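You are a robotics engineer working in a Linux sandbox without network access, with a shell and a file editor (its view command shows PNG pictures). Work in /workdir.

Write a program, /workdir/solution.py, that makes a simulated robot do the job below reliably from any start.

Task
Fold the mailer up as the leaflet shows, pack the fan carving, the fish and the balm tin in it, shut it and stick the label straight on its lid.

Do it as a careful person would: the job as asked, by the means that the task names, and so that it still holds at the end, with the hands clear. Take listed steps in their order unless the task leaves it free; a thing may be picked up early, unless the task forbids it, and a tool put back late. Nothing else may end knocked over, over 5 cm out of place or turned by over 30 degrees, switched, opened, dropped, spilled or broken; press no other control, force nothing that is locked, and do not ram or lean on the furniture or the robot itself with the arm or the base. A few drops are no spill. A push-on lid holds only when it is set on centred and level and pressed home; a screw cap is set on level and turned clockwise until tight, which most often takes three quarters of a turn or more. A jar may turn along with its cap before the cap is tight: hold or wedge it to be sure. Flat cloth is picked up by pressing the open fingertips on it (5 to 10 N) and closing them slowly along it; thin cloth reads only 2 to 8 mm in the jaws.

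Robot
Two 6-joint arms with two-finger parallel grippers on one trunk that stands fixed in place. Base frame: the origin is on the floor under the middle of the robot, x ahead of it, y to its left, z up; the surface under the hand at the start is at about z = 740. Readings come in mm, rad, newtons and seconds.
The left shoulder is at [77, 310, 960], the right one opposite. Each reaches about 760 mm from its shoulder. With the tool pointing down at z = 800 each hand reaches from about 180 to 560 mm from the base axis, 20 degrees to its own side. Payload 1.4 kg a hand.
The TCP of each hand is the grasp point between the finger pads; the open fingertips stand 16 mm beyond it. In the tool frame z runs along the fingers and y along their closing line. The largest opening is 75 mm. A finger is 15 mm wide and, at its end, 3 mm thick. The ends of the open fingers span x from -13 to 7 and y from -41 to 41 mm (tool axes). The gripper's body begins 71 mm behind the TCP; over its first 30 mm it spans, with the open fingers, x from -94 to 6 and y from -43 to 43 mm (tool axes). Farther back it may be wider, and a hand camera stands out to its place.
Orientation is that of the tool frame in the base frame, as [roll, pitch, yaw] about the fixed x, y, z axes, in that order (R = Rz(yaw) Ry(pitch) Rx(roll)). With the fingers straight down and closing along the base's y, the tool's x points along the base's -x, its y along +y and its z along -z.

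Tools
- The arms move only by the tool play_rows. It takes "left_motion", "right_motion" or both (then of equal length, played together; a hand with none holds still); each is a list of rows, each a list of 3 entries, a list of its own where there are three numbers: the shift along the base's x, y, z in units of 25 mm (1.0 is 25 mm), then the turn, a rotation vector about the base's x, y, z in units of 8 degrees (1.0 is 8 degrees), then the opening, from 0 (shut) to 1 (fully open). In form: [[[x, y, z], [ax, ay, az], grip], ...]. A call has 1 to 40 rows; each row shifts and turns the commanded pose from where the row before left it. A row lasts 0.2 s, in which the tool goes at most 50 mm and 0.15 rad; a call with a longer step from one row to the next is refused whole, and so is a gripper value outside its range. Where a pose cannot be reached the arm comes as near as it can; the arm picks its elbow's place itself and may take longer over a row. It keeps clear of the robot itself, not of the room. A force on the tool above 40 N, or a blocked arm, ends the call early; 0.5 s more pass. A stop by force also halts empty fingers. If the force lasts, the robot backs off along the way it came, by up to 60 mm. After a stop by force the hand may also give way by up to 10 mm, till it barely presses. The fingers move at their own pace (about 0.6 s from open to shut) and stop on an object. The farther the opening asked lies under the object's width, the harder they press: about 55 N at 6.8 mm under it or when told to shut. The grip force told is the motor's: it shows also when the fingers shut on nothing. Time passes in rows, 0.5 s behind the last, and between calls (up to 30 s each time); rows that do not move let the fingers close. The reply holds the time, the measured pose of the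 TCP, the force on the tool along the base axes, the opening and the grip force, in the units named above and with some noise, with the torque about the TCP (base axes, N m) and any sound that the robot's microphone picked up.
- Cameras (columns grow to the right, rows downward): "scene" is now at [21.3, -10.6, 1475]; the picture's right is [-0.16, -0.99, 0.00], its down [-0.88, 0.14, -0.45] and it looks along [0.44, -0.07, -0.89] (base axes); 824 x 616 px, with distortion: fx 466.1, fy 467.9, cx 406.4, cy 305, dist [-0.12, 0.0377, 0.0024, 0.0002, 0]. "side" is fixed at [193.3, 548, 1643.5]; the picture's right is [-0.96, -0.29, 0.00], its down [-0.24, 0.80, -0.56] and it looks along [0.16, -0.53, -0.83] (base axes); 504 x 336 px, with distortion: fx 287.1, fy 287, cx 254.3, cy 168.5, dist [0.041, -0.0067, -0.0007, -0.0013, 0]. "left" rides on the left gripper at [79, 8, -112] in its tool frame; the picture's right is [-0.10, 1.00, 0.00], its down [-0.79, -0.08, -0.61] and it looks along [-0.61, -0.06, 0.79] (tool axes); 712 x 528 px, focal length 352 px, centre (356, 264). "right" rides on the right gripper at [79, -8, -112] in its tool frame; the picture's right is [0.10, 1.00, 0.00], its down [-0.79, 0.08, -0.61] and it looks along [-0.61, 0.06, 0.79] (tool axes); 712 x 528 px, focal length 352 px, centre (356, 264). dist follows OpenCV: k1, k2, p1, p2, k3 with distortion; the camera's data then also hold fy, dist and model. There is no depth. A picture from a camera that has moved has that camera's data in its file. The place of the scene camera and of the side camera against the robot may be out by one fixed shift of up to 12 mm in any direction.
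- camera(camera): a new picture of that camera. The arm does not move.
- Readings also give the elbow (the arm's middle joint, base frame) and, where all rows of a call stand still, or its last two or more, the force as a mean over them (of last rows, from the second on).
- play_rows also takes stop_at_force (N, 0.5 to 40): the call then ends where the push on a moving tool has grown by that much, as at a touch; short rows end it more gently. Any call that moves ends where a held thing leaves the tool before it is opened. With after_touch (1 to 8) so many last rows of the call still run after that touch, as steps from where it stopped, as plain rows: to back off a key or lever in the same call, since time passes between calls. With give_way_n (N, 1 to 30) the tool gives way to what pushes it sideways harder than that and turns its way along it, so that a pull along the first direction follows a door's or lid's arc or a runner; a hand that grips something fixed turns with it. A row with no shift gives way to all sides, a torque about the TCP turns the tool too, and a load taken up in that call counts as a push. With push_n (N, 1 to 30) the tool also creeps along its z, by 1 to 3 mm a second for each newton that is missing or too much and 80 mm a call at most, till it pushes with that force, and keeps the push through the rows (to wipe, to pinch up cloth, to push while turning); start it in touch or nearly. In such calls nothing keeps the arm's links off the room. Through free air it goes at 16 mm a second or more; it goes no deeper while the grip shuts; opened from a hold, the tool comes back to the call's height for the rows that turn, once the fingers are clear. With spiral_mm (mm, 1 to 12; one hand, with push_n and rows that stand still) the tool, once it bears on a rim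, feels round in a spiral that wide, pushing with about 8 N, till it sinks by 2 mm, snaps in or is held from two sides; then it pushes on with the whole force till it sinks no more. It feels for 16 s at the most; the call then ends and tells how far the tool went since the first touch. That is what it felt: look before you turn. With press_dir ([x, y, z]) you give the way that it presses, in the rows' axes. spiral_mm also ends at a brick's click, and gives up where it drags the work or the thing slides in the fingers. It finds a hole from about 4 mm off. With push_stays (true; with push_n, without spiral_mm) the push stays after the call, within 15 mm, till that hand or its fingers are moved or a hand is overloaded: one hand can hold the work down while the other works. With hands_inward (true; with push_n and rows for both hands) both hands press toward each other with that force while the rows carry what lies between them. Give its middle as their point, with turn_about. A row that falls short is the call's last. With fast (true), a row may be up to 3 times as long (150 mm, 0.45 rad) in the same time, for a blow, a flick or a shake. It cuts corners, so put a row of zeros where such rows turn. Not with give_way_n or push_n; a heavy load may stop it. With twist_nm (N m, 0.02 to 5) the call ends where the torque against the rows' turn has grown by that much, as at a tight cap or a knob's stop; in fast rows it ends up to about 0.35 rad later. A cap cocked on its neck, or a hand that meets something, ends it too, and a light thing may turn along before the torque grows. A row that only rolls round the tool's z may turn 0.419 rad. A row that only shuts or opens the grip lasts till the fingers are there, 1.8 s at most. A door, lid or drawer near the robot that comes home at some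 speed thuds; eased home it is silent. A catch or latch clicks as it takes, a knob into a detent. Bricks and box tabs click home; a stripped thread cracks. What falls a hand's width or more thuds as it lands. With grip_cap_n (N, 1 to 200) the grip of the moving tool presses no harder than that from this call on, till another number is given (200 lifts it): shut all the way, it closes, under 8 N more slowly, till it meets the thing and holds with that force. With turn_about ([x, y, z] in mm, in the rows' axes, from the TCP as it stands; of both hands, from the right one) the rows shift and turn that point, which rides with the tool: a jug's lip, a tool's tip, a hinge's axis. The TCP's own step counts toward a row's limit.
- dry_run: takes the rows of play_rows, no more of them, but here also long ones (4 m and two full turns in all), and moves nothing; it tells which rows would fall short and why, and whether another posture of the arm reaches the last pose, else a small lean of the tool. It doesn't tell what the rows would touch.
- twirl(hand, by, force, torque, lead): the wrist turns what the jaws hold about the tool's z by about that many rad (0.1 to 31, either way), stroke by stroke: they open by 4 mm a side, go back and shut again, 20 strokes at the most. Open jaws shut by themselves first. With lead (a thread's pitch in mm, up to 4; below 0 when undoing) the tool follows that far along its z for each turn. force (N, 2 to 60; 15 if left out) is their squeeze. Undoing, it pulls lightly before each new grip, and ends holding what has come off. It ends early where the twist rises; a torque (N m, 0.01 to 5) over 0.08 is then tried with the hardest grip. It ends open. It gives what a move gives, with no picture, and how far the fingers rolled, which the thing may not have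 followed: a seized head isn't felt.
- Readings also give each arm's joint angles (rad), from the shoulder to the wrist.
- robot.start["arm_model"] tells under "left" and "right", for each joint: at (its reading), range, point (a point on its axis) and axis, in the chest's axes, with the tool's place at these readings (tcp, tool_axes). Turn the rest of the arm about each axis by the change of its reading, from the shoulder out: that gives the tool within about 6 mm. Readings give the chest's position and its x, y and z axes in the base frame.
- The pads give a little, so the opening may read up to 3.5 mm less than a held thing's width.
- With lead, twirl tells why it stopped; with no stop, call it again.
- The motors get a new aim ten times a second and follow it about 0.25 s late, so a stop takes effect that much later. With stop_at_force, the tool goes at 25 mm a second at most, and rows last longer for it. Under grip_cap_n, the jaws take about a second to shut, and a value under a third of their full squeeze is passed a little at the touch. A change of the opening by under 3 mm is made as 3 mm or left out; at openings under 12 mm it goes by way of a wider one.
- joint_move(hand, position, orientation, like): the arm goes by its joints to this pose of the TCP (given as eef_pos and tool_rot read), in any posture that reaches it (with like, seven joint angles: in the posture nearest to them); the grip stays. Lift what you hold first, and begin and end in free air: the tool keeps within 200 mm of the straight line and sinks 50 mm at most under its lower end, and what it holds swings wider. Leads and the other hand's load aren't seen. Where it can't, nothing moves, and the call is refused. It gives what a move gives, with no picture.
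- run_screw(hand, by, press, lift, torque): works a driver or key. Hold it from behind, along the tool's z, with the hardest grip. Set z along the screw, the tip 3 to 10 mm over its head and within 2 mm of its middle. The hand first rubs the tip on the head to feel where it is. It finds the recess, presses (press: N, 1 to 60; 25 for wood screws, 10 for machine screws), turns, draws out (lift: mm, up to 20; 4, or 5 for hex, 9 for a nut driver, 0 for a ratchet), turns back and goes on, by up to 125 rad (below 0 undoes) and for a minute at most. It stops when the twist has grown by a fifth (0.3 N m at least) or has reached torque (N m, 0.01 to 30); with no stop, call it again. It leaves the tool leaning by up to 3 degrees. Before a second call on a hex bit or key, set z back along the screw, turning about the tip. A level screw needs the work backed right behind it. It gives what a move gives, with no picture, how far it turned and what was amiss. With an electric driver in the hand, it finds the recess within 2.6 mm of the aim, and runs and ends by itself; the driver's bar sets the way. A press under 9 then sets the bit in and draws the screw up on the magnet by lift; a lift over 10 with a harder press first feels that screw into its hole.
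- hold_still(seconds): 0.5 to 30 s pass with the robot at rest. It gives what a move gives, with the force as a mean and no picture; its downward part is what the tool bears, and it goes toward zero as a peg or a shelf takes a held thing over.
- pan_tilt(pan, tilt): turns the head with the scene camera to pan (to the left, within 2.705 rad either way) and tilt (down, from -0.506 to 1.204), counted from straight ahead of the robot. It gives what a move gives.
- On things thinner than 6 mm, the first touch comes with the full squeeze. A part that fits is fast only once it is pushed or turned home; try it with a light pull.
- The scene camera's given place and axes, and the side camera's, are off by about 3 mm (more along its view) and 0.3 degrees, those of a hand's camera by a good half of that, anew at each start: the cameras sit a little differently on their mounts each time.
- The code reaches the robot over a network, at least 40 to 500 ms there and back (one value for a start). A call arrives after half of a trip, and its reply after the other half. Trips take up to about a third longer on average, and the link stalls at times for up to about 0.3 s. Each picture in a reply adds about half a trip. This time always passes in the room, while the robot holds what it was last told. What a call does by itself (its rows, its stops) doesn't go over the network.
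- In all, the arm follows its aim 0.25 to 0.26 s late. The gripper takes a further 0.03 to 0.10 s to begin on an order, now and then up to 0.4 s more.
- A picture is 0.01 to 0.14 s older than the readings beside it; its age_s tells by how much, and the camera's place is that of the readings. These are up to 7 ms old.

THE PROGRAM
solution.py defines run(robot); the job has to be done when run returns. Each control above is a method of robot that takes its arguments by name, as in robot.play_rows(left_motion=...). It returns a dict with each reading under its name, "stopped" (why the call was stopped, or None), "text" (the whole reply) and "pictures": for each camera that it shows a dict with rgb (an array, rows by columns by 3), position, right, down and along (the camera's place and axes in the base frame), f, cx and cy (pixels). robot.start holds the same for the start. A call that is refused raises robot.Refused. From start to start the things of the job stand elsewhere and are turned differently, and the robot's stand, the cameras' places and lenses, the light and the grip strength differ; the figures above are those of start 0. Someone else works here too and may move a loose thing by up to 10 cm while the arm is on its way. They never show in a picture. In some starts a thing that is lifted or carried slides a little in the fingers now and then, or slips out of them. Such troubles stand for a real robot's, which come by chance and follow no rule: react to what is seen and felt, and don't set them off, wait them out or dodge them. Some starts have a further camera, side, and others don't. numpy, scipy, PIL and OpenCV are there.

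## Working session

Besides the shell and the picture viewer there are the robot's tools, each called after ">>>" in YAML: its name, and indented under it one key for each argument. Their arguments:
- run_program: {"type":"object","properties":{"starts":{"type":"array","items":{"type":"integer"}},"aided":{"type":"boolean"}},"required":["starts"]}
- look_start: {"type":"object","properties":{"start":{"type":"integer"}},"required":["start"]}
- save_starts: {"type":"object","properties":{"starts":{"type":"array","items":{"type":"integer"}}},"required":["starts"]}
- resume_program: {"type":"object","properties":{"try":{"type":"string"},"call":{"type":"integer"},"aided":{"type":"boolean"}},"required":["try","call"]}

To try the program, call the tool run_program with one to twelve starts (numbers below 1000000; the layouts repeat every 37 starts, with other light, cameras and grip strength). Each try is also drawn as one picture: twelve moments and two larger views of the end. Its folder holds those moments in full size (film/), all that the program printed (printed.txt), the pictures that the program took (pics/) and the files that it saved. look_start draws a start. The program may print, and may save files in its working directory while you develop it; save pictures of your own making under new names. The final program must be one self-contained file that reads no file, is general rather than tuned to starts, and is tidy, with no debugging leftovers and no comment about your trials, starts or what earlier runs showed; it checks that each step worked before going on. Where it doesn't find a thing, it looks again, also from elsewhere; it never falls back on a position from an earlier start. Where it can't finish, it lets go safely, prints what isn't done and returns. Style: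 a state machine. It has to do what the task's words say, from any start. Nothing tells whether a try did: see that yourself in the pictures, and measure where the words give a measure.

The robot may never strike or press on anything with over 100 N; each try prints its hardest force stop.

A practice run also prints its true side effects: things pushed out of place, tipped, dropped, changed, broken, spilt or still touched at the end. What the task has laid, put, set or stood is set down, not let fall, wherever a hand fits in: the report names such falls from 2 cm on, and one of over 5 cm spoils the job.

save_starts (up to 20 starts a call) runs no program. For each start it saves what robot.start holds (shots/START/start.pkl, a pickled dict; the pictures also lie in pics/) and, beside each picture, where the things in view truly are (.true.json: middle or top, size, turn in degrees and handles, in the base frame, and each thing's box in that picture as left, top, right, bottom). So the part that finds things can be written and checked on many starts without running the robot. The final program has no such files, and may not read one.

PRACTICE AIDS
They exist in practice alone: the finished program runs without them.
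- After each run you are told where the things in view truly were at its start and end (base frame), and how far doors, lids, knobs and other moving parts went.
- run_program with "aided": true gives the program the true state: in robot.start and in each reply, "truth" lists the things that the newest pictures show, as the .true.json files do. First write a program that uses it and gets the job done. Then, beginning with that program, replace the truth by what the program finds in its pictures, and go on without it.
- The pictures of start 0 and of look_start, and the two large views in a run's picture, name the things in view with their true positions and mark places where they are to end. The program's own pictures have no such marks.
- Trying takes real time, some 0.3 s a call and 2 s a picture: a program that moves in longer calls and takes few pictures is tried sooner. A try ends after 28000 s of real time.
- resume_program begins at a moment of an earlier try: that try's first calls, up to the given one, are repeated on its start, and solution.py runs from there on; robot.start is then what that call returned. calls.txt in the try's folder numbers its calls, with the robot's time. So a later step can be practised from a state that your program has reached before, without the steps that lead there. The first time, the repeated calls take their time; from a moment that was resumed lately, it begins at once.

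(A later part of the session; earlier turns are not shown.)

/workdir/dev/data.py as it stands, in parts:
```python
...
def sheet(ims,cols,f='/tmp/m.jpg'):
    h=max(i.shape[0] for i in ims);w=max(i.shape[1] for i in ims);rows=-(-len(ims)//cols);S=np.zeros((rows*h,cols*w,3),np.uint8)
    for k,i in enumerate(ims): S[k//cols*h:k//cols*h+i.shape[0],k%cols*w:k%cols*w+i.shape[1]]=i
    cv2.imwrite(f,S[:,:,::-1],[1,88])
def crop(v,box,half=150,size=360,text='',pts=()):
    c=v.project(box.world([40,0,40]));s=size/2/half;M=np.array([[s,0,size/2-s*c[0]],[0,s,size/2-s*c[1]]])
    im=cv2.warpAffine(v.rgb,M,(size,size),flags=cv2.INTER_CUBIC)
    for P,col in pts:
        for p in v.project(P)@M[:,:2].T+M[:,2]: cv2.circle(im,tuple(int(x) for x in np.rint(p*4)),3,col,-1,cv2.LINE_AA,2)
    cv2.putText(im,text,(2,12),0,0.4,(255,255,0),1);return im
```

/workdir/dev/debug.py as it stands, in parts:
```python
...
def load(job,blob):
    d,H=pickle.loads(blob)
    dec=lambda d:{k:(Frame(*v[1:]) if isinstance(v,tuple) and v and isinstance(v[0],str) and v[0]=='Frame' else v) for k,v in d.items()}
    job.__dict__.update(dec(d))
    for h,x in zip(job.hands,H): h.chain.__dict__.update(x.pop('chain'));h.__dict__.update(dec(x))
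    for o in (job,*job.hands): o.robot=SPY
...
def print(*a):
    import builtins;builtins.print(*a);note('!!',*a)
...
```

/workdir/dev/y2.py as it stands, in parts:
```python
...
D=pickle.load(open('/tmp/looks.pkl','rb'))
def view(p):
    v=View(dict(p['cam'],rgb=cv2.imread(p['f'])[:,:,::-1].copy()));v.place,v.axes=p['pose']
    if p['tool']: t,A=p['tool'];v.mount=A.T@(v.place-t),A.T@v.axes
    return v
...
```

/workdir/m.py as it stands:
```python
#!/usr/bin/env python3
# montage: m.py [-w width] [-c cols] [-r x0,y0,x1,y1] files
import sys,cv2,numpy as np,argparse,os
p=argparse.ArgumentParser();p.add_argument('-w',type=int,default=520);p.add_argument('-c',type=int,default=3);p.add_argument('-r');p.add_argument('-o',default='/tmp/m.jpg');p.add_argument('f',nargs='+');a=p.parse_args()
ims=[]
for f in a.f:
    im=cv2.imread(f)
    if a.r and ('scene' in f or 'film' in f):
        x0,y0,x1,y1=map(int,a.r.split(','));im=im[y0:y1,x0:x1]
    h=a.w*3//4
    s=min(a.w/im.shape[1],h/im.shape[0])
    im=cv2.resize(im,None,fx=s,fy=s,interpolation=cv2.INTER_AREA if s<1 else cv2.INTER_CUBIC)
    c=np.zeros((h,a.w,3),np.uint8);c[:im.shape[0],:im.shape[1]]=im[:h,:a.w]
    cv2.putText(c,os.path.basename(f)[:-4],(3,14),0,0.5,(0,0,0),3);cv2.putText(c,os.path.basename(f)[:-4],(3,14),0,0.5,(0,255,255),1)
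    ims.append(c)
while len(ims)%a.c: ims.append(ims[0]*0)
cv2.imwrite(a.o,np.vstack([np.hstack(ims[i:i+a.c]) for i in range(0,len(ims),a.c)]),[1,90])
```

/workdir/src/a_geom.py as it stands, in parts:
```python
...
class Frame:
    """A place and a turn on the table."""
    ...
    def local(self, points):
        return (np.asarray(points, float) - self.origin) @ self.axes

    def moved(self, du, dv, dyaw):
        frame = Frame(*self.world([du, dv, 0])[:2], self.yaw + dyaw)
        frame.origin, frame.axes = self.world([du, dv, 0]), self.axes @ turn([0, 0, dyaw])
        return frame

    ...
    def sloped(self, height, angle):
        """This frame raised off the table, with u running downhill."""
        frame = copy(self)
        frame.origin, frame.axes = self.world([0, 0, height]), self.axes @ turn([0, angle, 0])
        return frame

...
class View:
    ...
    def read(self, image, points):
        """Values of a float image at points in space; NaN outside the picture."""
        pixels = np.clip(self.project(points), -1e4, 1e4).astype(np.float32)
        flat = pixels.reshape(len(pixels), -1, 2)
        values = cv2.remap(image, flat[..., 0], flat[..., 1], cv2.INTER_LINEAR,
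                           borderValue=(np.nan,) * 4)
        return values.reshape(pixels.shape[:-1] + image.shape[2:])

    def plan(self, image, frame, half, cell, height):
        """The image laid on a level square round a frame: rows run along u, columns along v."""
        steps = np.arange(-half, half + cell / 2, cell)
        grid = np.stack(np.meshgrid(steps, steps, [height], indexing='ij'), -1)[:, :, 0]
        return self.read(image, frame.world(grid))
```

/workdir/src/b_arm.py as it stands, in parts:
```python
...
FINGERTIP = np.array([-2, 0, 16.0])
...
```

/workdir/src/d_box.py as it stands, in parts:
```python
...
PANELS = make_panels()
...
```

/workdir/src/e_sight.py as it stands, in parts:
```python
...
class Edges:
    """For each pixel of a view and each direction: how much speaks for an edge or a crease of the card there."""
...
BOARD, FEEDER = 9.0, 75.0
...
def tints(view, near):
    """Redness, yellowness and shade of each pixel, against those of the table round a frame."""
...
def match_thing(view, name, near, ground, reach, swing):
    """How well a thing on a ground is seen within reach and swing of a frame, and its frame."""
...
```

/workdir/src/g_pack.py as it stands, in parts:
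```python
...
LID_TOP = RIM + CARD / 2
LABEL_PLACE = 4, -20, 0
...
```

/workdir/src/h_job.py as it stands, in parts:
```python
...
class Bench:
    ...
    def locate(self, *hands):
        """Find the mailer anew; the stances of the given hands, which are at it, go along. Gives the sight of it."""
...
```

```bash
cd /workdir && ls runs/092_start1/c88* runs/092_start1/c89* runs/092_start1/c90* runs/092_start1/c91*; grep -E "^8(8|9)[0-9] " runs/092_start1/out.txt | cut -c1-150; ./m.py -w 800 -c 2 runs/092_start1/c906_scene.png runs/092_start1/c907_right.png runs/092_start1/c88*_right.png runs/092_start1/c917_scene.png
```

```text
runs/092_start1/c888_scene.png
runs/092_start1/c889_scene.png
runs/092_start1/c892_right.png
runs/092_start1/c903_scene.png
runs/092_start1/c906_scene.png
runs/092_start1/c907_right.png
runs/092_start1/c916_scene.png
runs/092_start1/c917_scene.png
881 press_lid r t936 at [-14.1   7.7  70.3] miss [ 4.2  2.7 -5.5] F [-4.  -2.7 10.7] p-1 gap 69.7 | [336.0, -6.0, 741.0] -93.0 0 F=89 Lw=97 L=91 Rbe=9
883 press_lid r t940 at [-17.8 150.5 130.7] miss [0.5 0.5 0.7] F [ 3.2  0.  -0.8] p-3 gap 69.8 | [336.0, -6.0, 741.0] -93.0 0 Lbe=90 Li=94 Lo=90 Lt=85
885 shut_lid* l t946 at [300.  450.1 180.2] miss [0.  0.1 0.2] F [3.4 1.4 0.3] p0 gap 74.5 | [336.0, -6.0, 741.0] -93.0 0 F=89 L=91 Rbe=90 Rfe=90 Ri=9
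887 shut_lid* r t951 at [298.6 449.7 179. ] miss [-1.4 -0.3 -1. ] F [-4.8  3.  -1.6] p0 gap 69.8 | [336.0, -6.0, 741.0] -93.0 0 Lfe=90 Lo=90 Lt=85 Rfe
888 LOC 346 -0 -3 moved [0.  3.2] err [-0.8  1.5 -0.3] [44] 
888 FIT lid=92/91?;
889 SEE label 0.81 at 524 -385 -1 err [-0.8 -0.9  0. ]  h 75.0
891 fetch_label* r t957 at [-71.7  -0.8 117.3] miss [-1.7 -0.8 -2.7] F [ 1.7 -1.1  0.3] p54 gap 16.1 | [336.0, -6.0, 741.0] -93.0 0 Rbe=90 Rfe=90 Ri=9
892 SEE label 0.82 at 516 -382 -1 err [-8.8  1.6  0. ]  h 81.0
894 take_label r t960 at [-68.3  -1.6  57.8] miss [-2.3 -1.6 -3.2] F [ 0.8 -0.7  3.9] p62 gap 32.1 | [336.0, -6.0, 741.0] -93.0 0 Rbe=90 Rfe=90 Ri=91 
896 take_label r t963 at [-32.5   0.7  60.4] miss [ 0.5  0.7 -0.6] F [-1.4 -0.7  0.4] p62 gap 32.1 | [336.0, -6.0, 741.0] -93.0 0 Rbe=90 Rfe=90 Ri=91 
898 take_label r t965 at [-28.1   1.2  81.2] miss [-0.1  1.2  0.2] F [-0.6 -0.2 -4.9] p62 gap 13.6 | [336.0, -6.0, 741.0] -93.0 0 Rbe=90 Rfe=90 Ri=91 [ WARN:0@0.037] global loadsave.cpp:275 findDecoder imread_('runs/092_start1/c88*_right.png'): can't open/read file: check file path/integrity
Traceback (most recent call last):
  File "/workdir/./m.py", line 11, in <module>
    s=min(a.w/im.shape[1],h/im.shape[0])
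              ^^^^^^^^
AttributeError: 'NoneType' object has no attribute 'shape'
```

View /tmp/m.jpg

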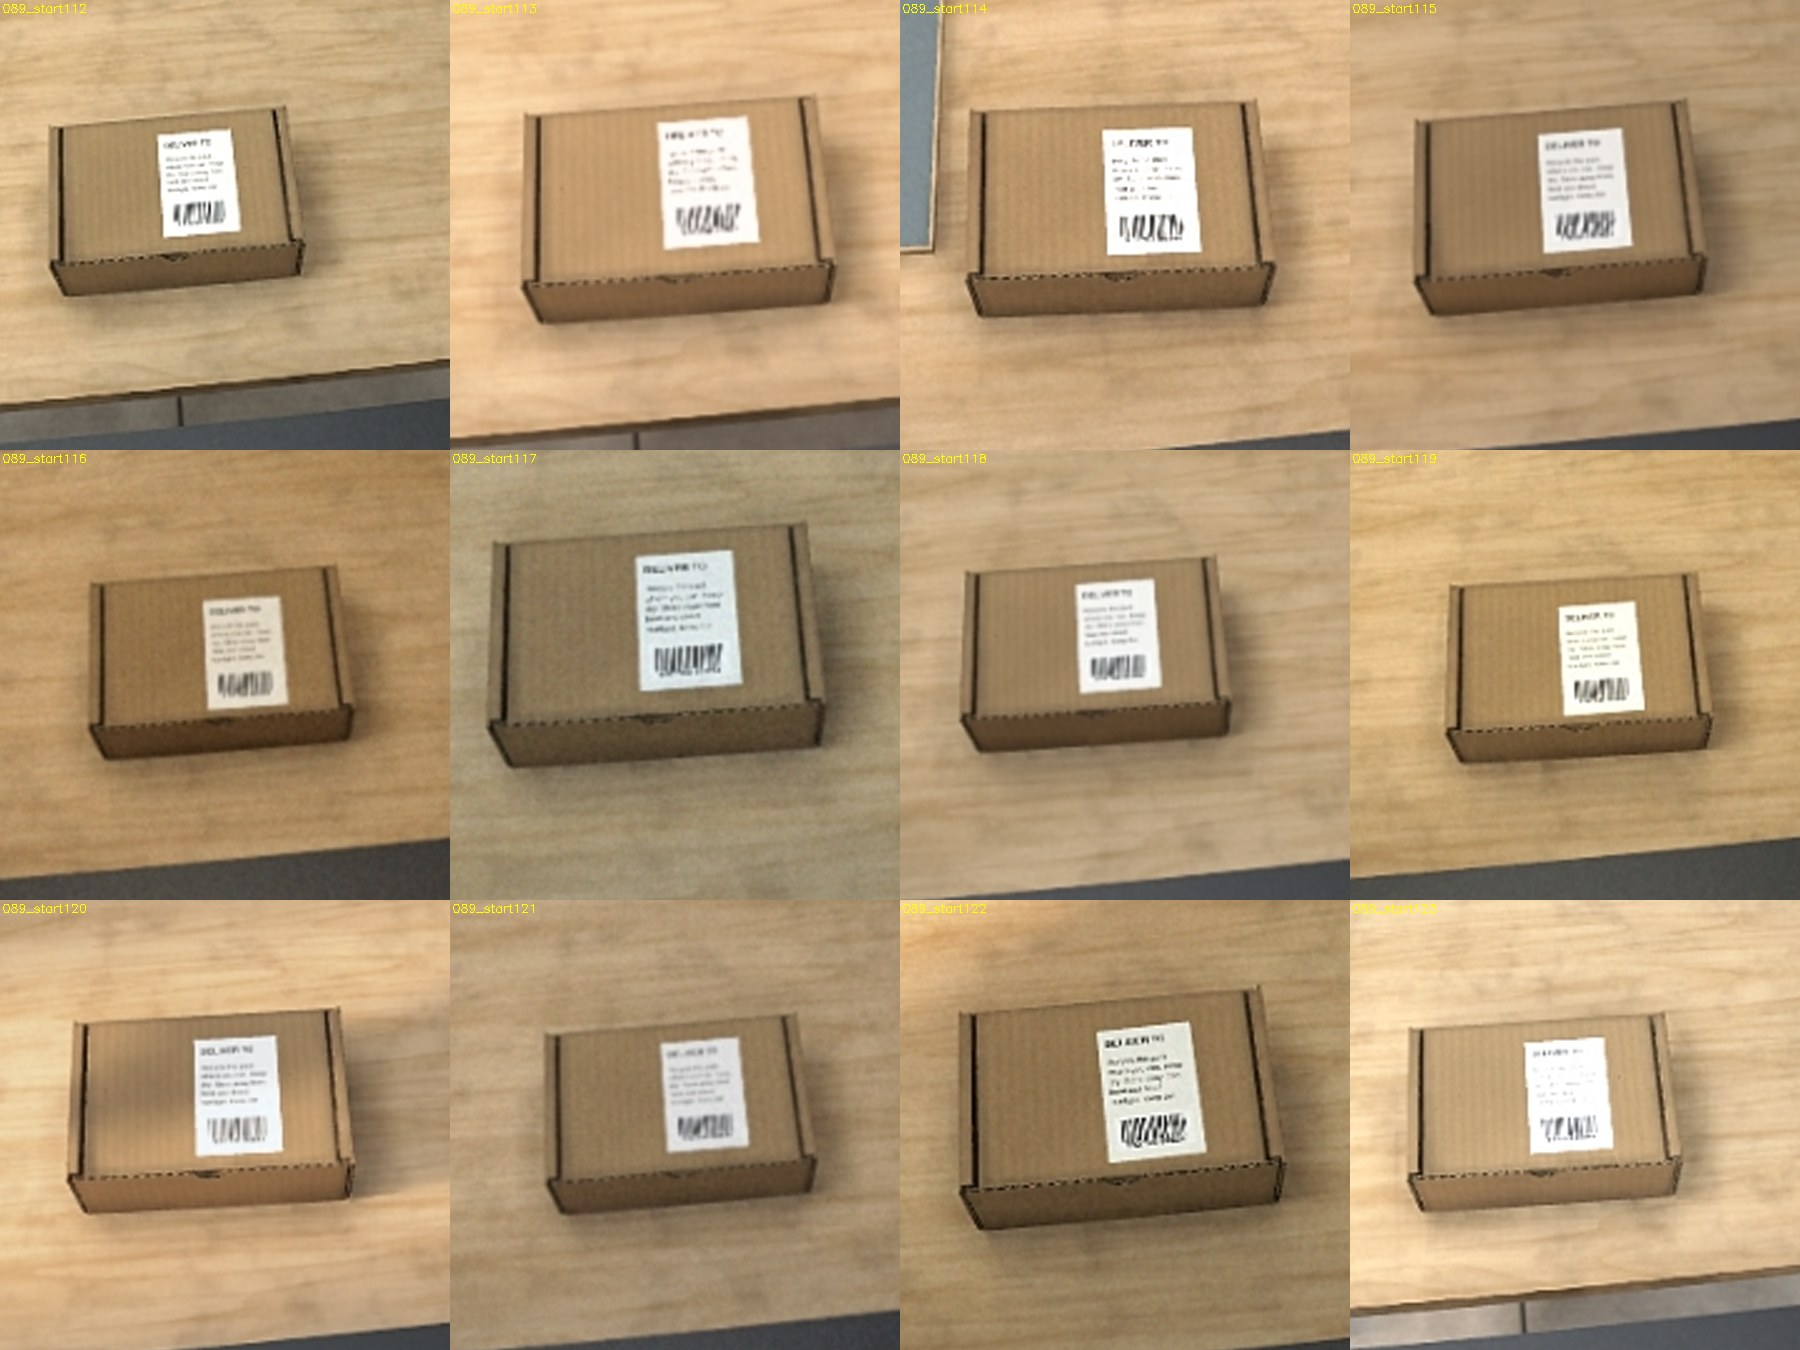

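```bash
cd /workdir && ./m.py -w 800 -c 2 runs/092_start1/c892_right.png runs/092_start1/c903_scene.png runs/092_start1/c906_scene.png runs/092_start1/c907_right.png
```

```text
(no output)
```

View /tmp/m.jpg

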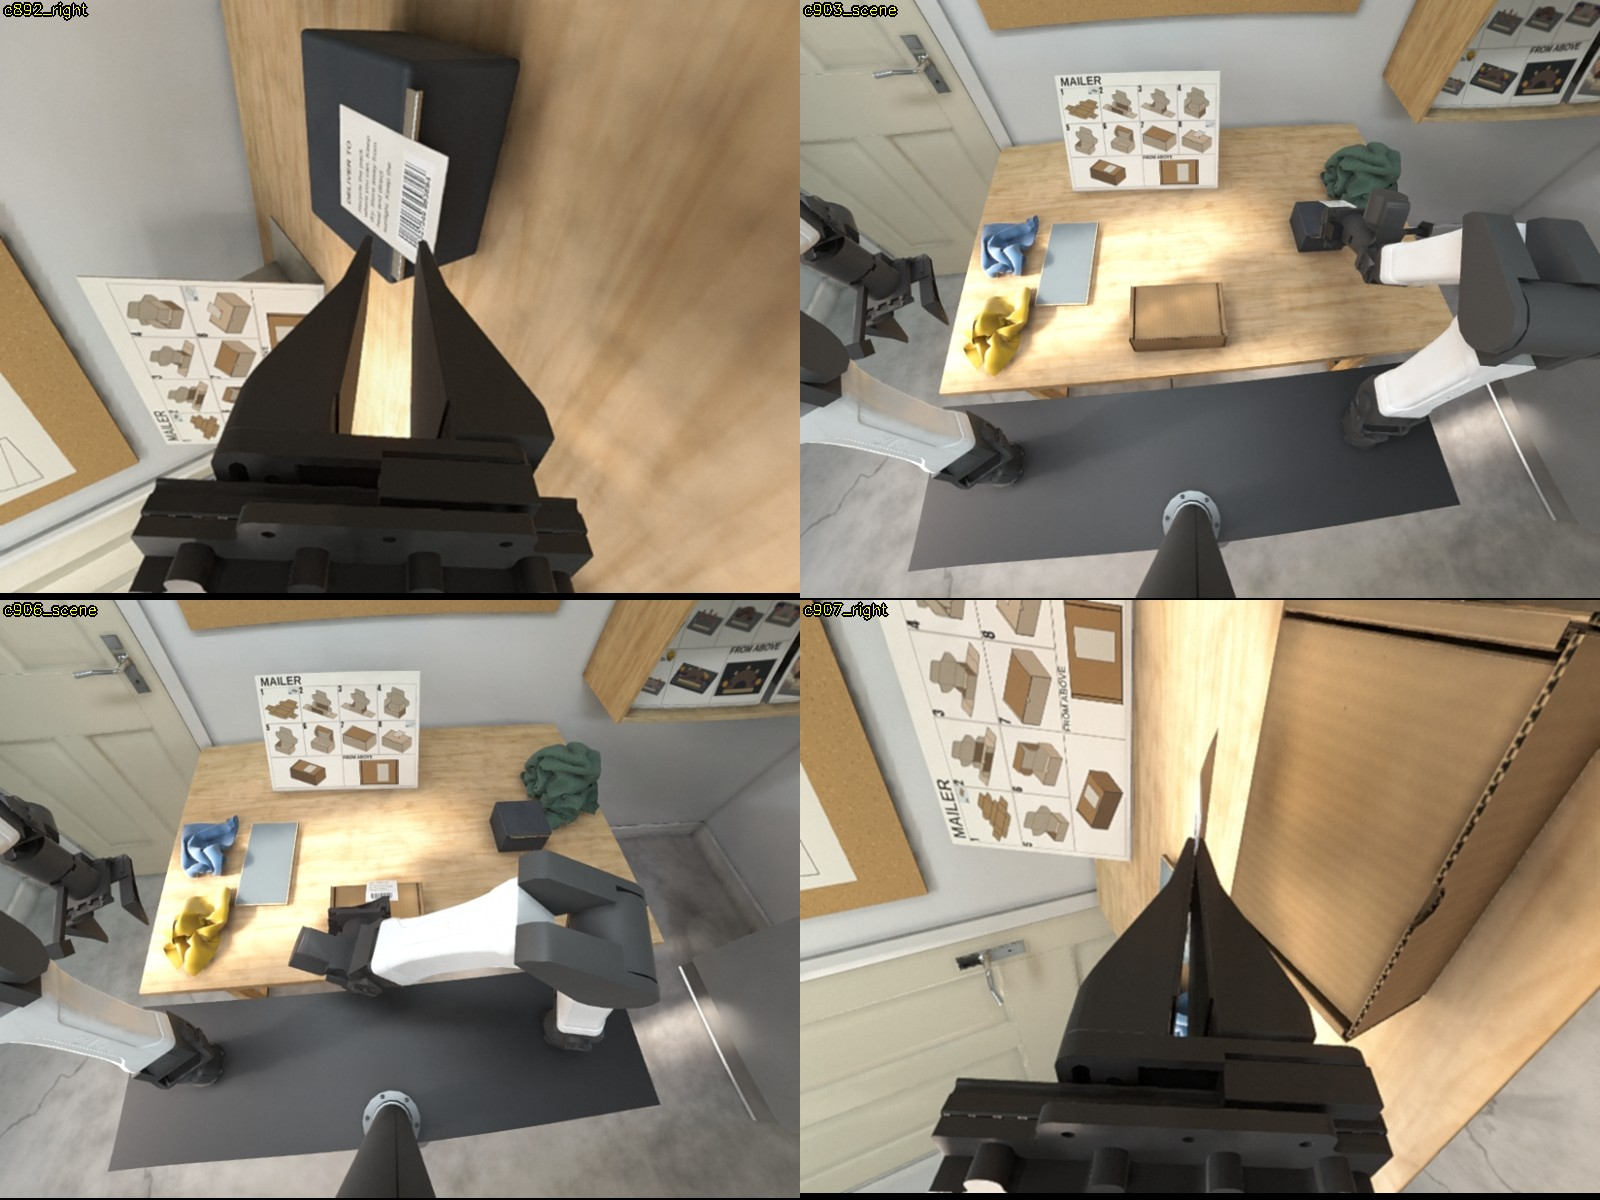

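```bash
cd /workdir && for d in runs/092_*; do grep -A2 "stick_label\*" $d/out.txt | grep SEE | sed "s|^|$d |"; done; fs=""; for d in runs/092_*; do n=$(grep -A2 "stick_label\*" $d/out.txt | grep SEE | head -1 | cut -d' ' -f1); fs="$fs $d/c$(printf %03d $n)_scene.png"; done; cat m.py | head -20; ./m.py -w 450 -c 4 -r 280,200,520,440 $fs; cat dev/y2.py; cat dev/y9.py; diff old/src_088/e_sight.py src/e_sight.py
```

```text
runs/092_start1 906 SEE label 0.17 at 340 -14 -3 err [-15.5   0.1   0.1]  h 0
runs/092_start1 907 SEE label 0.25 at 369 -41 22 err [ 14.8 -25.4  25.1]  h 0
runs/092_start109 850 SEE label 0.61 at 371 -26 -2 err [-9.8  0.3 -0.2]  h 0
runs/092_start122 821 SEE label 0.61 at 356 -7 -0 err [-12.1  -0.4  -0.4]  h 0
runs/092_start124 842 SEE label 0.59 at 374 -17 -1 err [-5.5  0.3  0.7]  h 0
runs/092_start125 947 SEE label 0.60 at 350 -9 -2 err [-8.1 -1.5 -0.7]  h 0
runs/092_start126 855 SEE label 0.51 at 342 -13 -6 err [-10.7  -0.2  -2.9]  h 0
runs/092_start127 943 SEE label 0.59 at 366 -1 -3 err [-6.4 -0.5 -0.5]  h 0
runs/092_start128 999 SEE label 0.50 at 349 -19 -1 err [-13.2  -0.7   0. ]  h 0
runs/092_start129 902 SEE label 0.62 at 365 -35 -2 err [-3.7 -0.3 -0.1]  h 0
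runs/092_start17 913 SEE label 0.61 at 358 -19 -3 err [-5.7  0.5  0.8]  h 0
runs/092_start32 1169 SEE label 0.61 at 352 -25 1 err [-11.    0.8   0.7]  h 0
runs/092_start35 876 SEE label 0.52 at 351 -27 -3 err [-11.9  -1.3   0.5]  h 0
#!/usr/bin/env python3
# montage: m.py [-w width] [-c cols] [-r x0,y0,x1,y1] files
import sys,cv2,numpy as np,argparse,os
p=argparse.ArgumentParser();p.add_argument('-w',type=int,default=520);p.add_argument('-c',type=int,default=3);p.add_argument('-r');p.add_argument('-o',default='/tmp/m.jpg');p.add_argument('f',nargs='+');a=p.parse_args()
ims=[]
for f in a.f:
    im=cv2.imread(f)
    if a.r and ('scene' in f or 'film' in f):
        x0,y0,x1,y1=map(int,a.r.split(','));im=im[y0:y1,x0:x1]
    h=a.w*3//4
    s=min(a.w/im.shape[1],h/im.shape[0])
    im=cv2.resize(im,None,fx=s,fy=s,interpolation=cv2.INTER_AREA if s<1 else cv2.INTER_CUBIC)
    c=np.zeros((h,a.w,3),np.uint8);c[:im.shape[0],:im.shape[1]]=im[:h,:a.w]
    cv2.putText(c,os.path.basename(f)[:-4],(3,14),0,0.5,(0,0,0),3);cv2.putText(c,os.path.basename(f)[:-4],(3,14),0,0.5,(0,255,255),1)
    ims.append(c)
while len(ims)%a.c: ims.append(ims[0]*0)
cv2.imwrite(a.o,np.vstack([np.hstack(ims[i:i+a.c]) for i in range(0,len(ims),a.c)]),[1,90])
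exec(open('/workdir/dev/data.py').read())
D=pickle.load(open('/tmp/looks.pkl','rb'))
def view(p):
    v=View(dict(p['cam'],rgb=cv2.imread(p['f'])[:,:,::-1].copy()));v.place,v.axes=p['pose']
    if p['tool']: t,A=p['tool'];v.mount=A.T@(v.place-t),A.T@v.axes
    return v
def looks():
    for d,r in D.items():
        seen=set();P=r['pics']
        for i,p in enumerate(P):
            if p['name']=='left' and p['n']>450:
                tip=p['tool'][0]+p['tool'][1]@FINGERTIP
                for n in GOODS:
                    if n not in r['things']: continue
                    t=Frame(*r['things'][n]);q=t.local(tip)
                    kind='hover' if np.linalg.norm(q-[-10,25,84])<22 else 'low' if np.linalg.norm(q-[0,-8,44])<22 else None
                    if kind and (n,kind) not in seen:
                        if not seen:
                            for m in GOODS: yield d,m,'scene',[x for x in P[:i] if x['name']=='scene'][-1],Frame(*r['things'][m])
                        seen.add((n,kind));yield d,n,kind,p,t
if __name__=='__main__':
    R=[]
    for d,n,kind,p,t in looks():
        v=view(p)
        near=Frame(450,D[d]['lane']+200) if kind=='scene' else t
        s,f=match_thing(v,n,near,BOARD,*((330,180) if kind=='scene' else (120,20)))
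        im=tints(v,near);own=np.nanmedian(v.plan(im,t,10,2,BOARD+12).reshape(-1,3),0)
        R.append((d,n,kind,s,np.r_[t.local(f.origin)[:2],(f.yaw-t.yaw+180)%360-180],own))
    pickle.dump(R,open('/tmp/R.pkl','wb'))
    np.set_printoptions(precision=2)
    for n in GOODS:
        for kind in('scene','hover','low'):
            S=sorted([r for r in R if r[1]==n and r[2]==kind],key=lambda r:r[3]);O=np.array([r[5] for r in S])
            print(n,kind,len(S),'score',np.percentile([r[3] for r in S],[0,5,25,50]),'tint',np.median(O,0),'sd',O.std(0),'min',O.min(0),'max',O.max(0))
            for r in S:
                if r[3]<0.3 or np.hypot(*r[4][:2])>7: print('    ',r[0][5:],'%.2f'%r[3],r[4],r[5])
__name__='x';exec(open('/workdir/dev/y2.py').read())
cv2.setNumThreads(1);np.set_printoptions(precision=1)
R=[]
for d,r in D.items():
    if 'label' not in r['things']: continue
    t=Frame(*r['things']['label']);P=r['pics']
    I=[i for i,p in enumerate(P) if p['name']=='right' and p['n']>600 and np.linalg.norm(t.local(p['tool'][0]+p['tool'][1]@FINGERTIP)-[-70,0,122])<25]
    if not I: continue
    if len(P)!=I[-1]+4: print('other',d,[(p['n'],p['name']) for p in P[I[-1]:]]);continue
    i=I[-1];E=Edges(view(P[-1]),Frame(352,np.clip(r['lane']+60,-45,20)));E.locate({n:90*(n!='floor') for n in PANELS});b=E.frame
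    h=b.moved(*LABEL_PLACE).moved(12,0,0).sloped(146,33);v=view(P[i+2]);s,f=match_thing(v,'label',h,0,20,20)
    R.append((s,d[5:],np.r_[h.local(f.origin)[:2],f.yaw-h.yaw],crop(v,h.moved(-40,0,0),70,300,'%s %.2f'%(d[5:],s),[(f.world([[a,c,0] for a in range(-45,46,10) for c in(-30,30)]),(0,255,0))])))
R.sort(key=lambda r:r[0])
print(np.round([r[0] for r in R],2).tolist());print(*np.percentile([r[2] for r in R],[0,5,50,95,100],axis=0).T)
sheet([r[3] for r in R[:12]],6)
158,165c158,167
< # Each thing's tint against that of the table, the height of its outline, and that outline.
< LOOKS = {
<     'fan carving': ((0.11, -0.13, -0.95), 15, [(-27, 0), (-10, 48), (4, 43), (16, 31), (24, 16), (27, 0),
<                                                (24, -16), (16, -31), (4, -43), (-10, -48)]),
<     'fish': ((0.39, 0.2, -0.3), 9, [(0, -46), (11, -36), (17, -15), (13, 5), (6, 21), (14, 40), (14, 46),
<                                     (-14, 46), (-14, 40), (-6, 21), (-13, 5), (-17, -15), (-11, -36)]),
<     'balm tin': ((-0.58, -0.05, -0.85), 16, [(22 * cos(angle), 22 * sin(angle)) for angle in range(0, 360, 15)]),
<     'label': ((-0.15, -0.25, 0.3), 0, [(-45, -30), (-45, 30), (45, 30), (45, -30)])}
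---
> # Each thing's tint against that of the table, and how far that strays between sunlight and shadow.
> TINTS = {'fan carving': ((0.19, -0.09, -1.05), (0.16, 0.13, 0.8)), 'fish': ((0.42, 0.23, -0.45), (0.2, 0.22, 0.8)),
>          'balm tin': ((-0.56, -0.02, -1.0), (0.3, 0.15, 0.9)), 'label': ((-0.15, -0.25, 0.3), (0.14, 0.13, 0.55))}
> # The height of each thing's outline, and that outline.
> SHAPES = {'fan carving': (15, [(-27, 0), (-10, 48), (4, 43), (16, 31), (24, 16), (27, 0),
>                                (24, -16), (16, -31), (4, -43), (-10, -48)]),
>           'fish': (9, [(0, -46), (11, -36), (17, -15), (13, 5), (6, 21), (14, 40), (14, 46),
>                        (-14, 46), (-14, 40), (-6, 21), (-13, 5), (-17, -15), (-11, -36)]),
>           'balm tin': (16, [(22 * cos(angle), 22 * sin(angle)) for angle in range(0, 360, 15)]),
>           'label': (0, [(-45, -30), (-45, 30), (45, 30), (45, -30)])}
179c181
<     tint, height, outline = LOOKS[name]
---
>     (tint, spread), (height, outline) = TINTS[name], SHAPES[name]
181c183
<     likeness = 1 / (1 + (((tints(view, near) - tint) / (0.14, 0.13, 0.55))**2).sum(2)**2).astype(np.float32)
---
>     likeness = 1 / (1 + (((tints(view, near) - tint) / spread)**2).sum(2)**2).astype(np.float32)
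198c200
<     """The frame of a thing, or None where it is not seen."""
---
>     """The frame of a thing, or None where it is not seen. A wide search must tell the label from the white arms."""
200c202
<     return frame if score > (0.45 if name == 'label' else 0.22) else None
---
>     return frame if score > (0.5 if name == 'label' and reach > 100 else 0.28) else None
```

View /tmp/m.jpg

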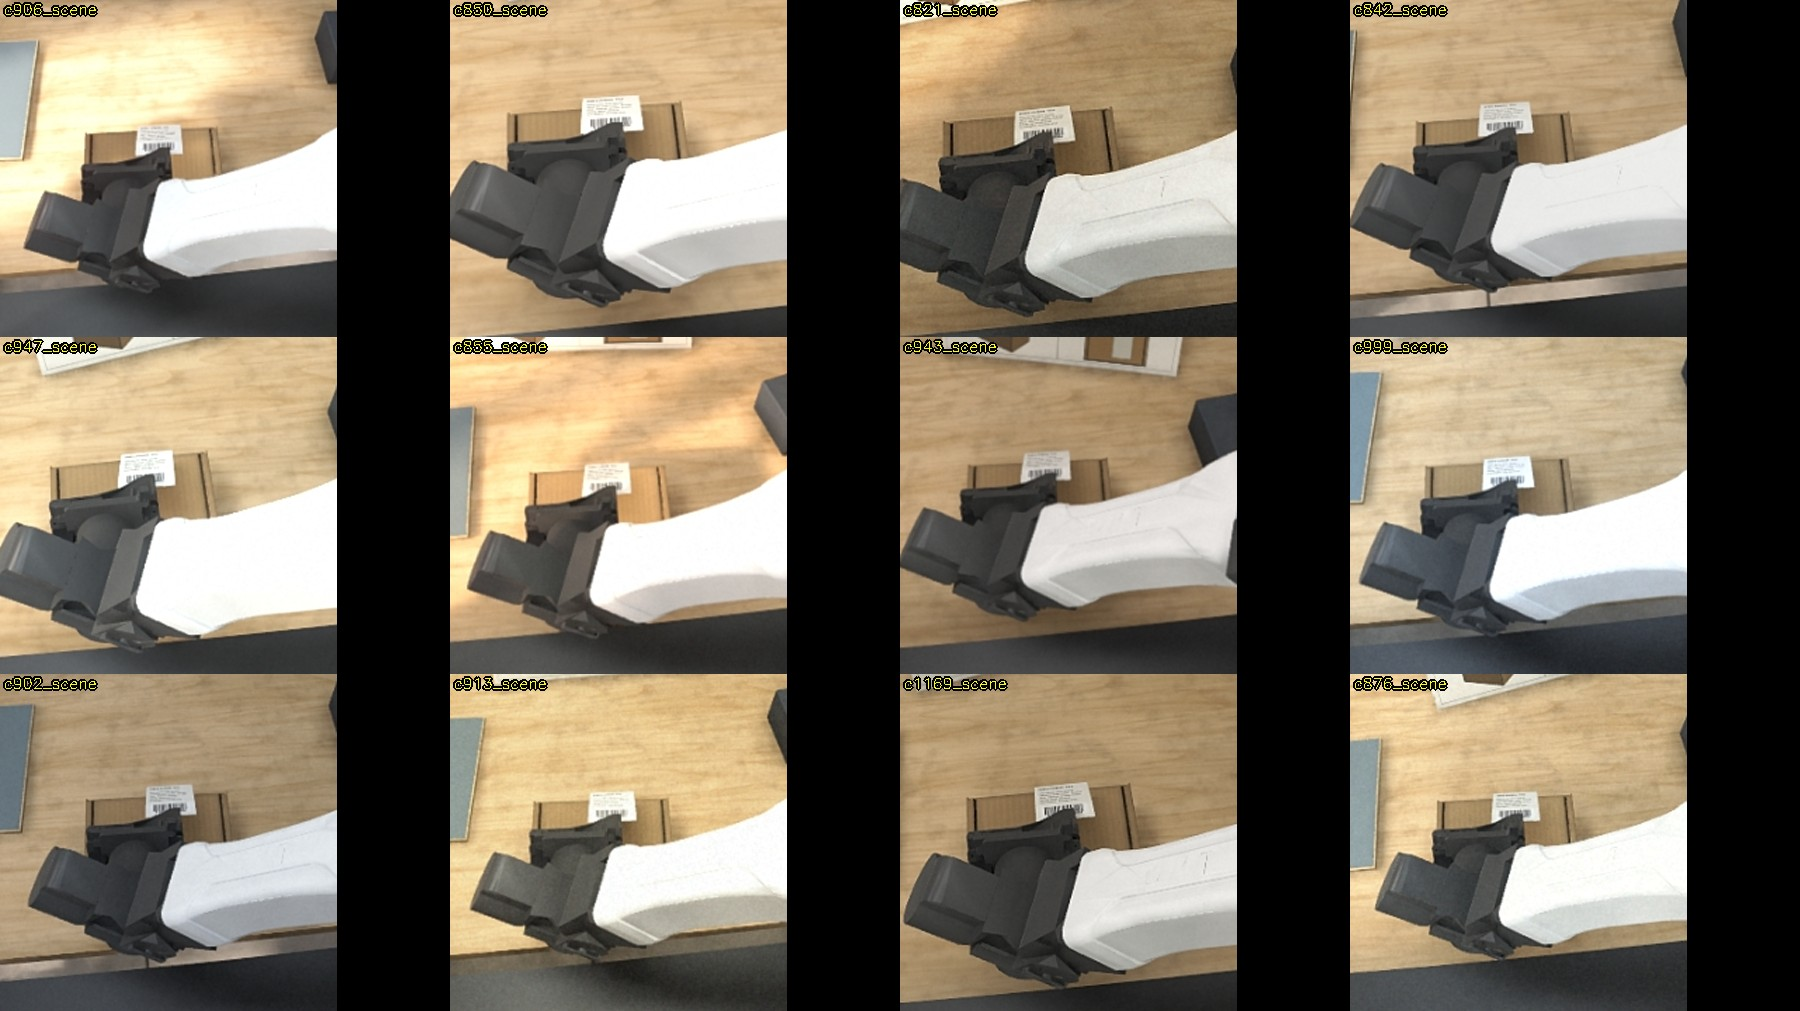

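```bash
cd /workdir && cat dev/y1.py dev/data.py dev/y8.py; ls -la /tmp/looks.pkl; nproc
```

```text
exec(open('/workdir/dev/data.py').read())
import json
def load_pic(f):
    d=json.load(open(f[:-4]+'.json'));d['rgb']=cv2.imread(f)[:,:,::-1].copy();return d
def num(f): return int(os.path.basename(f).split('_')[0])
NAMES=list(GOODS)+['label']
OUT=pickle.load(open('/tmp/looks.pkl','rb')) if os.path.exists('/tmp/looks.pkl') else {}
for d in sorted(glob.glob('runs/08[2-9]_*')+glob.glob('runs/09*_*')):
    if d in OUT: continue
    pics=[]
    if os.path.exists(d+'/log.pkl'):
        log=pickle.load(open(d+'/log.pkl','rb'));R=[r for n,k,r in log if k=='loc']
        if not R: continue
        r=R[-1];a,b=[Frame(*f) for f in r['dbg']];T=R[0]['truth']
        chains=[]
        for i,h in enumerate(r['hands']): ch=Chain(1-2*i);ch.__dict__.update(h['chain']);chains.append(ch)
        last=None
        for n,k,rep in log:
            if k!='loc' and k!='camera' and 'left_eef_pos' in rep: last=rep
            if k=='camera':
                c=rep['cam'];f=f"{d}/c{n:03d}_{c['name']}.png";v=View(dict(c,rgb=np.zeros((1,1,3))));gap=None
                if c['name']=='scene': pose=r['scene_pose'];tool=None
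                else:
                    ch=chains[c['name']=='right'];tcp=np.array(last[c['name']+'_eef_pos']);ax=Rotation.from_euler('xyz',last[c['name']+'_tool_rot']).as_matrix();gap=last[c['name']+'_finger_gap']
                    t,A=ch.true_tcp(ch.solve(tcp,ax));pose=t+A@ax.T@(v.place-tcp),A@ax.T@v.axes;tool=t,A
                pics.append(dict(n=n,f=f,cam=c,name=c['name'],pose=pose,tool=tool,gap=gap))
    else:
        s=d.split('start')[1];st=pickle.load(open(f'shots/{s}/start.pkl','rb'))
        T={t['name']:t for t in json.load(open(f'shots/{s}/pics/000_scene.true.json'))['things']}
        F=sorted([f for f in glob.glob(d+'/pics/*.png') if num(f)],key=num)
        v=View(load_pic(F[0]));b=search_blank(v,Frame(350,-40),240,60,cell=3.0);settle_view(v,b,(8,4,3),[30,30,8,.3,.3,5]);sp=v.place,v.axes
        a=Frame(*T['mailer']['centre'][:2],T['mailer']['yaw']+90)
        H={}
        for name in('left','right'):
            h=H[name]=Hand(None,name,st);v=View(st['pictures'][name]);h.mount=h.axes.T@(v.place-h.tcp),h.axes.T@v.axes
        def look(h,f):
            v=View(load_pic(f));v.mount=h.mount;ax=v.axes@h.mount[1].T;v.joints=h.chain.solve(v.place-ax@h.mount[0],ax);h.place_view(v);return v
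        for name,h in H.items():
            S=[]
            for f in [f for f in F if name in os.path.basename(f)][:8]:
                v=look(h,f);hide_shut_fingers(v,h.side);carry_view(v,search_blank(v,b,60,12,blur=2),b)
                if len(settle_view(v,b,(15,8,4,3),[30,30,30,8,8,8])[0])>40: S.append((v,v.place,v.axes));m=fit_arm(h,S)
        for f in F:
            c=load_pic(f);c.pop('rgb');name=os.path.basename(f).split('_')[1][:-4]
            if name=='scene': pose=sp;tool=None
            else: v=look(H[name],f);pose=v.place,v.axes;tool=H[name].chain.true_tcp(v.joints)
            pics.append(dict(n=num(f),f=f,cam=c,name=name,pose=pose,tool=tool,gap=None))
    OUT[d]=dict(pics=pics,lane=b.y,things={n:(*b.world(a.local(T[n]['centre']))[:2],T[n]['yaw']+90) for n in NAMES if n in T})
    print(d,len(pics),flush=True)
pickle.dump(OUT,open('/tmp/looks.pkl','wb'))
import glob,pickle,os,sys,time
exec(''.join(open(f).read() for f in sorted(glob.glob('/workdir/src/*.py'))))
np.set_printoptions(precision=1,suppress=True,linewidth=200)
def note(*a):pass
def records(d):
    log=pickle.load(open(d+'/log.pkl','rb'));cams={n:r['cam'] for n,k,r in log if k=='camera'}
    for n,k,r in log:
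        if k=='loc':
            r=dict(r,n=n,dir=d,cams={});m=n
            while m in cams and (m==n or cams[m]['name']!='scene'): r['cams'][cams[m]['name']]=(m,cams[m]);m+=1
            r['first']=min(cams.items(),key=lambda c:c[0]);yield r
def picture(d,m,c): return dict(c,rgb=cv2.imread(f"{d}/c{m:03d}_{c['name']}.png")[:,:,::-1].copy())
def view_of(r,name='scene'):
    v=View(picture(r['dir'],*(r['first'] if name=='first' else r['cams'][name])))
    if name in('scene','first'): v.place,v.axes=r['scene_pose']
    else:
        h=r['hands'][name=='right'];ch=Chain(1 if name=='left' else -1);ch.__dict__.update(h['chain']);tcp,ax=ch.true_tcp(h['joints'])
        v.place,v.axes=tcp+ax@h['axes'].T@(v.place-h['tcp']),ax@h['axes'].T@v.axes
    return v
def sheet(ims,cols,f='/tmp/m.jpg'):
    h=max(i.shape[0] for i in ims);w=max(i.shape[1] for i in ims);rows=-(-len(ims)//cols);S=np.zeros((rows*h,cols*w,3),np.uint8)
    for k,i in enumerate(ims): S[k//cols*h:k//cols*h+i.shape[0],k%cols*w:k%cols*w+i.shape[1]]=i
    cv2.imwrite(f,S[:,:,::-1],[1,88])
def crop(v,box,half=150,size=360,text='',pts=()):
    c=v.project(box.world([40,0,40]));s=size/2/half;M=np.array([[s,0,size/2-s*c[0]],[0,s,size/2-s*c[1]]])
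    im=cv2.warpAffine(v.rgb,M,(size,size),flags=cv2.INTER_CUBIC)
    for P,col in pts:
        for p in v.project(P)@M[:,:2].T+M[:,2]: cv2.circle(im,tuple(int(x) for x in np.rint(p*4)),3,col,-1,cv2.LINE_AA,2)
    cv2.putText(im,text,(2,12),0,0.4,(255,255,0),1);return im
__name__='x';exec(open('/workdir/dev/y2.py').read())
np.set_printoptions(precision=2)
def label_looks():
  for d,r in D.items():
    if 'label' not in r['things']: continue
    t=Frame(*r['things']['label']);P=r['pics']
    I=[i for i,p in enumerate(P) if p['name']=='right' and p['n']>600 and np.linalg.norm(t.local(p['tool'][0]+p['tool'][1]@FINGERTIP)-[-70,0,122])<25]
    if not I or len(P)!=I[-1]+4: continue
    i=I[-1];v=view(P[-1]);E=Edges(v,Frame(352,np.clip(r['lane']+60,-45,20)));F={n:90 for n in PANELS};E.locate(F);b=E.frame
    yield d,'scene',view(P[i-1]),Frame(450,r['lane']-200),FEEDER,330,45
    yield d,'close',view(P[i]),t,FEEDER,40,10
    yield d,'hang',view(P[i+2]),b.moved(*LABEL_PLACE).moved(12,0,0).sloped(146,33),0,20,20
    yield d,'lid',v,b,LID_TOP,70,30
    yield d,'nohang',view(P[i-1]),b.moved(*LABEL_PLACE).moved(12,0,0).sloped(146,33),0,20,20
    yield d,'nofeed',v,Frame(450,r['lane']-350),FEEDER,200,45
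R={}
for d,k,v,near,g,reach,sw in label_looks():
    if k=='close': g+=max(np.arange(-9,17,3),key=lambda x:match_thing(v,'label',near,g+x,reach,sw)[0])
    s,f=match_thing(v,'label',near,g,reach,sw);R.setdefault(k,[]).append((s,d[5:],np.nanmedian(v.plan(tints(v,near),f,26,2,g).reshape(-1,3),0)))
for k,S in R.items():
    S.sort(key=lambda r:r[0]);print(k,len(S),np.percentile([r[0] for r in S],[0,5,50,95,100]),'tint',*np.percentile([r[2] for r in S],[0,50,100],axis=0));print('    ',*['%.2f %s %s'%r for r in S[:4]])
-rw-r--r-- 1 agent agent 4371211 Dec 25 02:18 /tmp/looks.pkl
2
```

```bash
cd /workdir && export OMP_NUM_THREADS=1; time python3 dev/y1.py | tail -3; cat > dev/y11.py <<'E'
__name__='x';exec(open('/workdir/dev/y2.py').read())
cv2.setNumThreads(1)
L=[]
for d,r in D.items():
    if 'label' not in r['things']: continue
    t=Frame(*r['things']['label']);P=r['pics']
    I=[i for i,p in enumerate(P) if p['name']=='right' and p['n']>600 and np.linalg.norm(t.local(p['tool'][0]+p['tool'][1]@FINGERTIP)-[-70,0,122])<25]
    if not I or len(P)<I[-1]+3: continue
    i=I[-1]
    if P[i+2]['name']!='scene': continue
    E=Edges(view(P[i+1]),Frame(352,np.clip(r['lane']+60,-45,20)));F={n:90 for n in PANELS}
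    try: E.locate(F)
    except Failed: continue
    b=E.frame;L.append(dict(d=d,i=i,box=(b.x,b.y,b.yaw),whole=len(P)==i+4))
pickle.dump(L,open('/tmp/lab.pkl','wb'));print(len(L),[l['d'] for l in L if not l['whole']])
E
time python3 dev/y11.py
```

```text
runs/092_start17 81
runs/092_start32 100
runs/092_start35 80
76 ['runs/083_start8', 'runs/084_start1', 'runs/084_start17', 'runs/084_start18', 'runs/084_start19', 'runs/084_start27', 'runs/084_start29', 'runs/084_start36', 'runs/084_start58', 'runs/084_start63', 'runs/085_start14', 'runs/085_start5', 'runs/092_start1']
real	0m1.657s
user	0m1.523s
sys	0m0.095s

real	4m24.435s
user	4m23.808s
sys	0m0.215s
```

```bash
cd /workdir && export OMP_NUM_THREADS=1; cat > dev/y12.py <<'E'
__name__='x';exec(open('/workdir/dev/y2.py').read())
cv2.setNumThreads(1);np.set_printoptions(precision=2)
L=pickle.load(open('/tmp/lab.pkl','rb'))
def cases(kinds,only=None):
  for l in L:
    d=l['d'];r=D[d];P=r['pics'];i=l['i'];b=Frame(*l['box']);t=Frame(*r['things']['label'])
    if only and d[5:] not in only: continue
    if not l['whole'] and d!='runs/092_start1': continue
    h=b.moved(*LABEL_PLACE).sloped(154,33)
    C={'scene':(P[i-1],Frame(450,r['lane']-200),FEEDER,330,45),'close':(P[i],t,FEEDER+3,40,10),'hang':(P[i+2],h,0,20,20),'nohang':(P[i-1],h,0,20,20),'nolid':(P[i-1],b,LID_TOP,70,30)}
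    if l['whole']: C.update(lid=(P[-1],b,LID_TOP,70,30),nofeed=(P[-1],Frame(450,r['lane']-350),FEEDER,200,45))
    for k in kinds:
        if k in C: yield d[5:],k,view(C[k][0]),*C[k][1:]
E
cat > /tmp/a.py <<'E'
exec(open('/workdir/dev/y12.py').read())
ims=[]
for d,k,v,near,g,reach,sw in cases(['hang'],['092_start1','092_start126','092_start128','092_start35','092_start122','089_start120']):
    T=tints(v,near);s,f=match_thing(v,'label',near,g,reach,sw)
    print(d,'%.2f'%s,'label',*[np.nanmedian(v.plan(T,f.moved(10,w,0),10,2,g).reshape(-1,3),0) for w in(-18,18)],'lid',np.nanmedian(v.plan(T,f.moved(10,-55,0),10,2,g).reshape(-1,3),0),'table',np.nanmedian(v.plan(T,f.moved(75,0,0),10,2,g).reshape(-1,3),0),'rgb',[np.nanmedian(v.plan(v.rgb.astype(np.float32),f.moved(*q,0),10,2,g).reshape(-1,3),0).round().tolist() for q in((10,-18),(10,18),(10,-55),(75,0))])
    ims.append(crop(v,near.moved(-40,0,0),50,400,d))
sheet(ims,3)
E
python3 /tmp/a.py
```

```text
089_start120 0.00 label [ 0.   -0.02 -0.03] [-0.01 -0.    0.  ] lid [-0.01 -0.01  0.01] table [ 0.   -0.01 -0.07] rgb [[214.0, 180.0, 139.0], [222.0, 187.0, 143.0], [222.0, 188.0, 144.0], [207.0, 174.0, 134.0]]
092_start1 0.01 label [-0.01 -0.02  0.01] [-0.02 -0.04  0.01] lid [ 0.13  0.05 -0.11] table [-0.01 -0.02  0.01] rgb [[255.0, 252.0, 206.0], [255.0, 254.0, 213.0], [242.0, 206.0, 158.0], [255.0, 252.0, 207.0]]
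092_start122 0.00 label [ 0.01  0.   -0.1 ] [ 0.01 -0.01 -0.07] lid [ 0.01  0.02 -0.14] table [ 0.01  0.01 -0.07] rgb [[178.0, 146.0, 105.0], [183.0, 150.0, 108.0], [172.0, 140.0, 98.0], [184.0, 149.0, 105.0]]
092_start126 0.39 label [-0.12 -0.23  0.04] [-0.1  -0.23  0.02] lid [ 0.1   0.06 -0.24] table [ 0.06 -0.02 -0.14] rgb [[252.0, 244.0, 223.0], [247.0, 236.0, 215.0], [207.0, 164.0, 114.0], [226.0, 183.0, 134.0]]
092_start128 0.00 label [-0.    0.   -0.01] [-0.   -0.   -0.02] lid [ 0.    0.   -0.04] table [ 0.   -0.   -0.06] rgb [[218.0, 198.0, 163.0], [216.0, 197.0, 163.0], [212.0, 192.0, 157.0], [206.0, 186.0, 155.0]]
092_start35 0.00 label [-0.01 -0.01 -0.03] [-0.    0.   -0.01] lid [-0.   -0.01 -0.  ] table [ 0.01 -0.   -0.02] rgb [[217.0, 190.0, 146.0], [222.0, 193.0, 146.0], [225.0, 196.0, 150.0], [220.0, 190.0, 146.0]]
```

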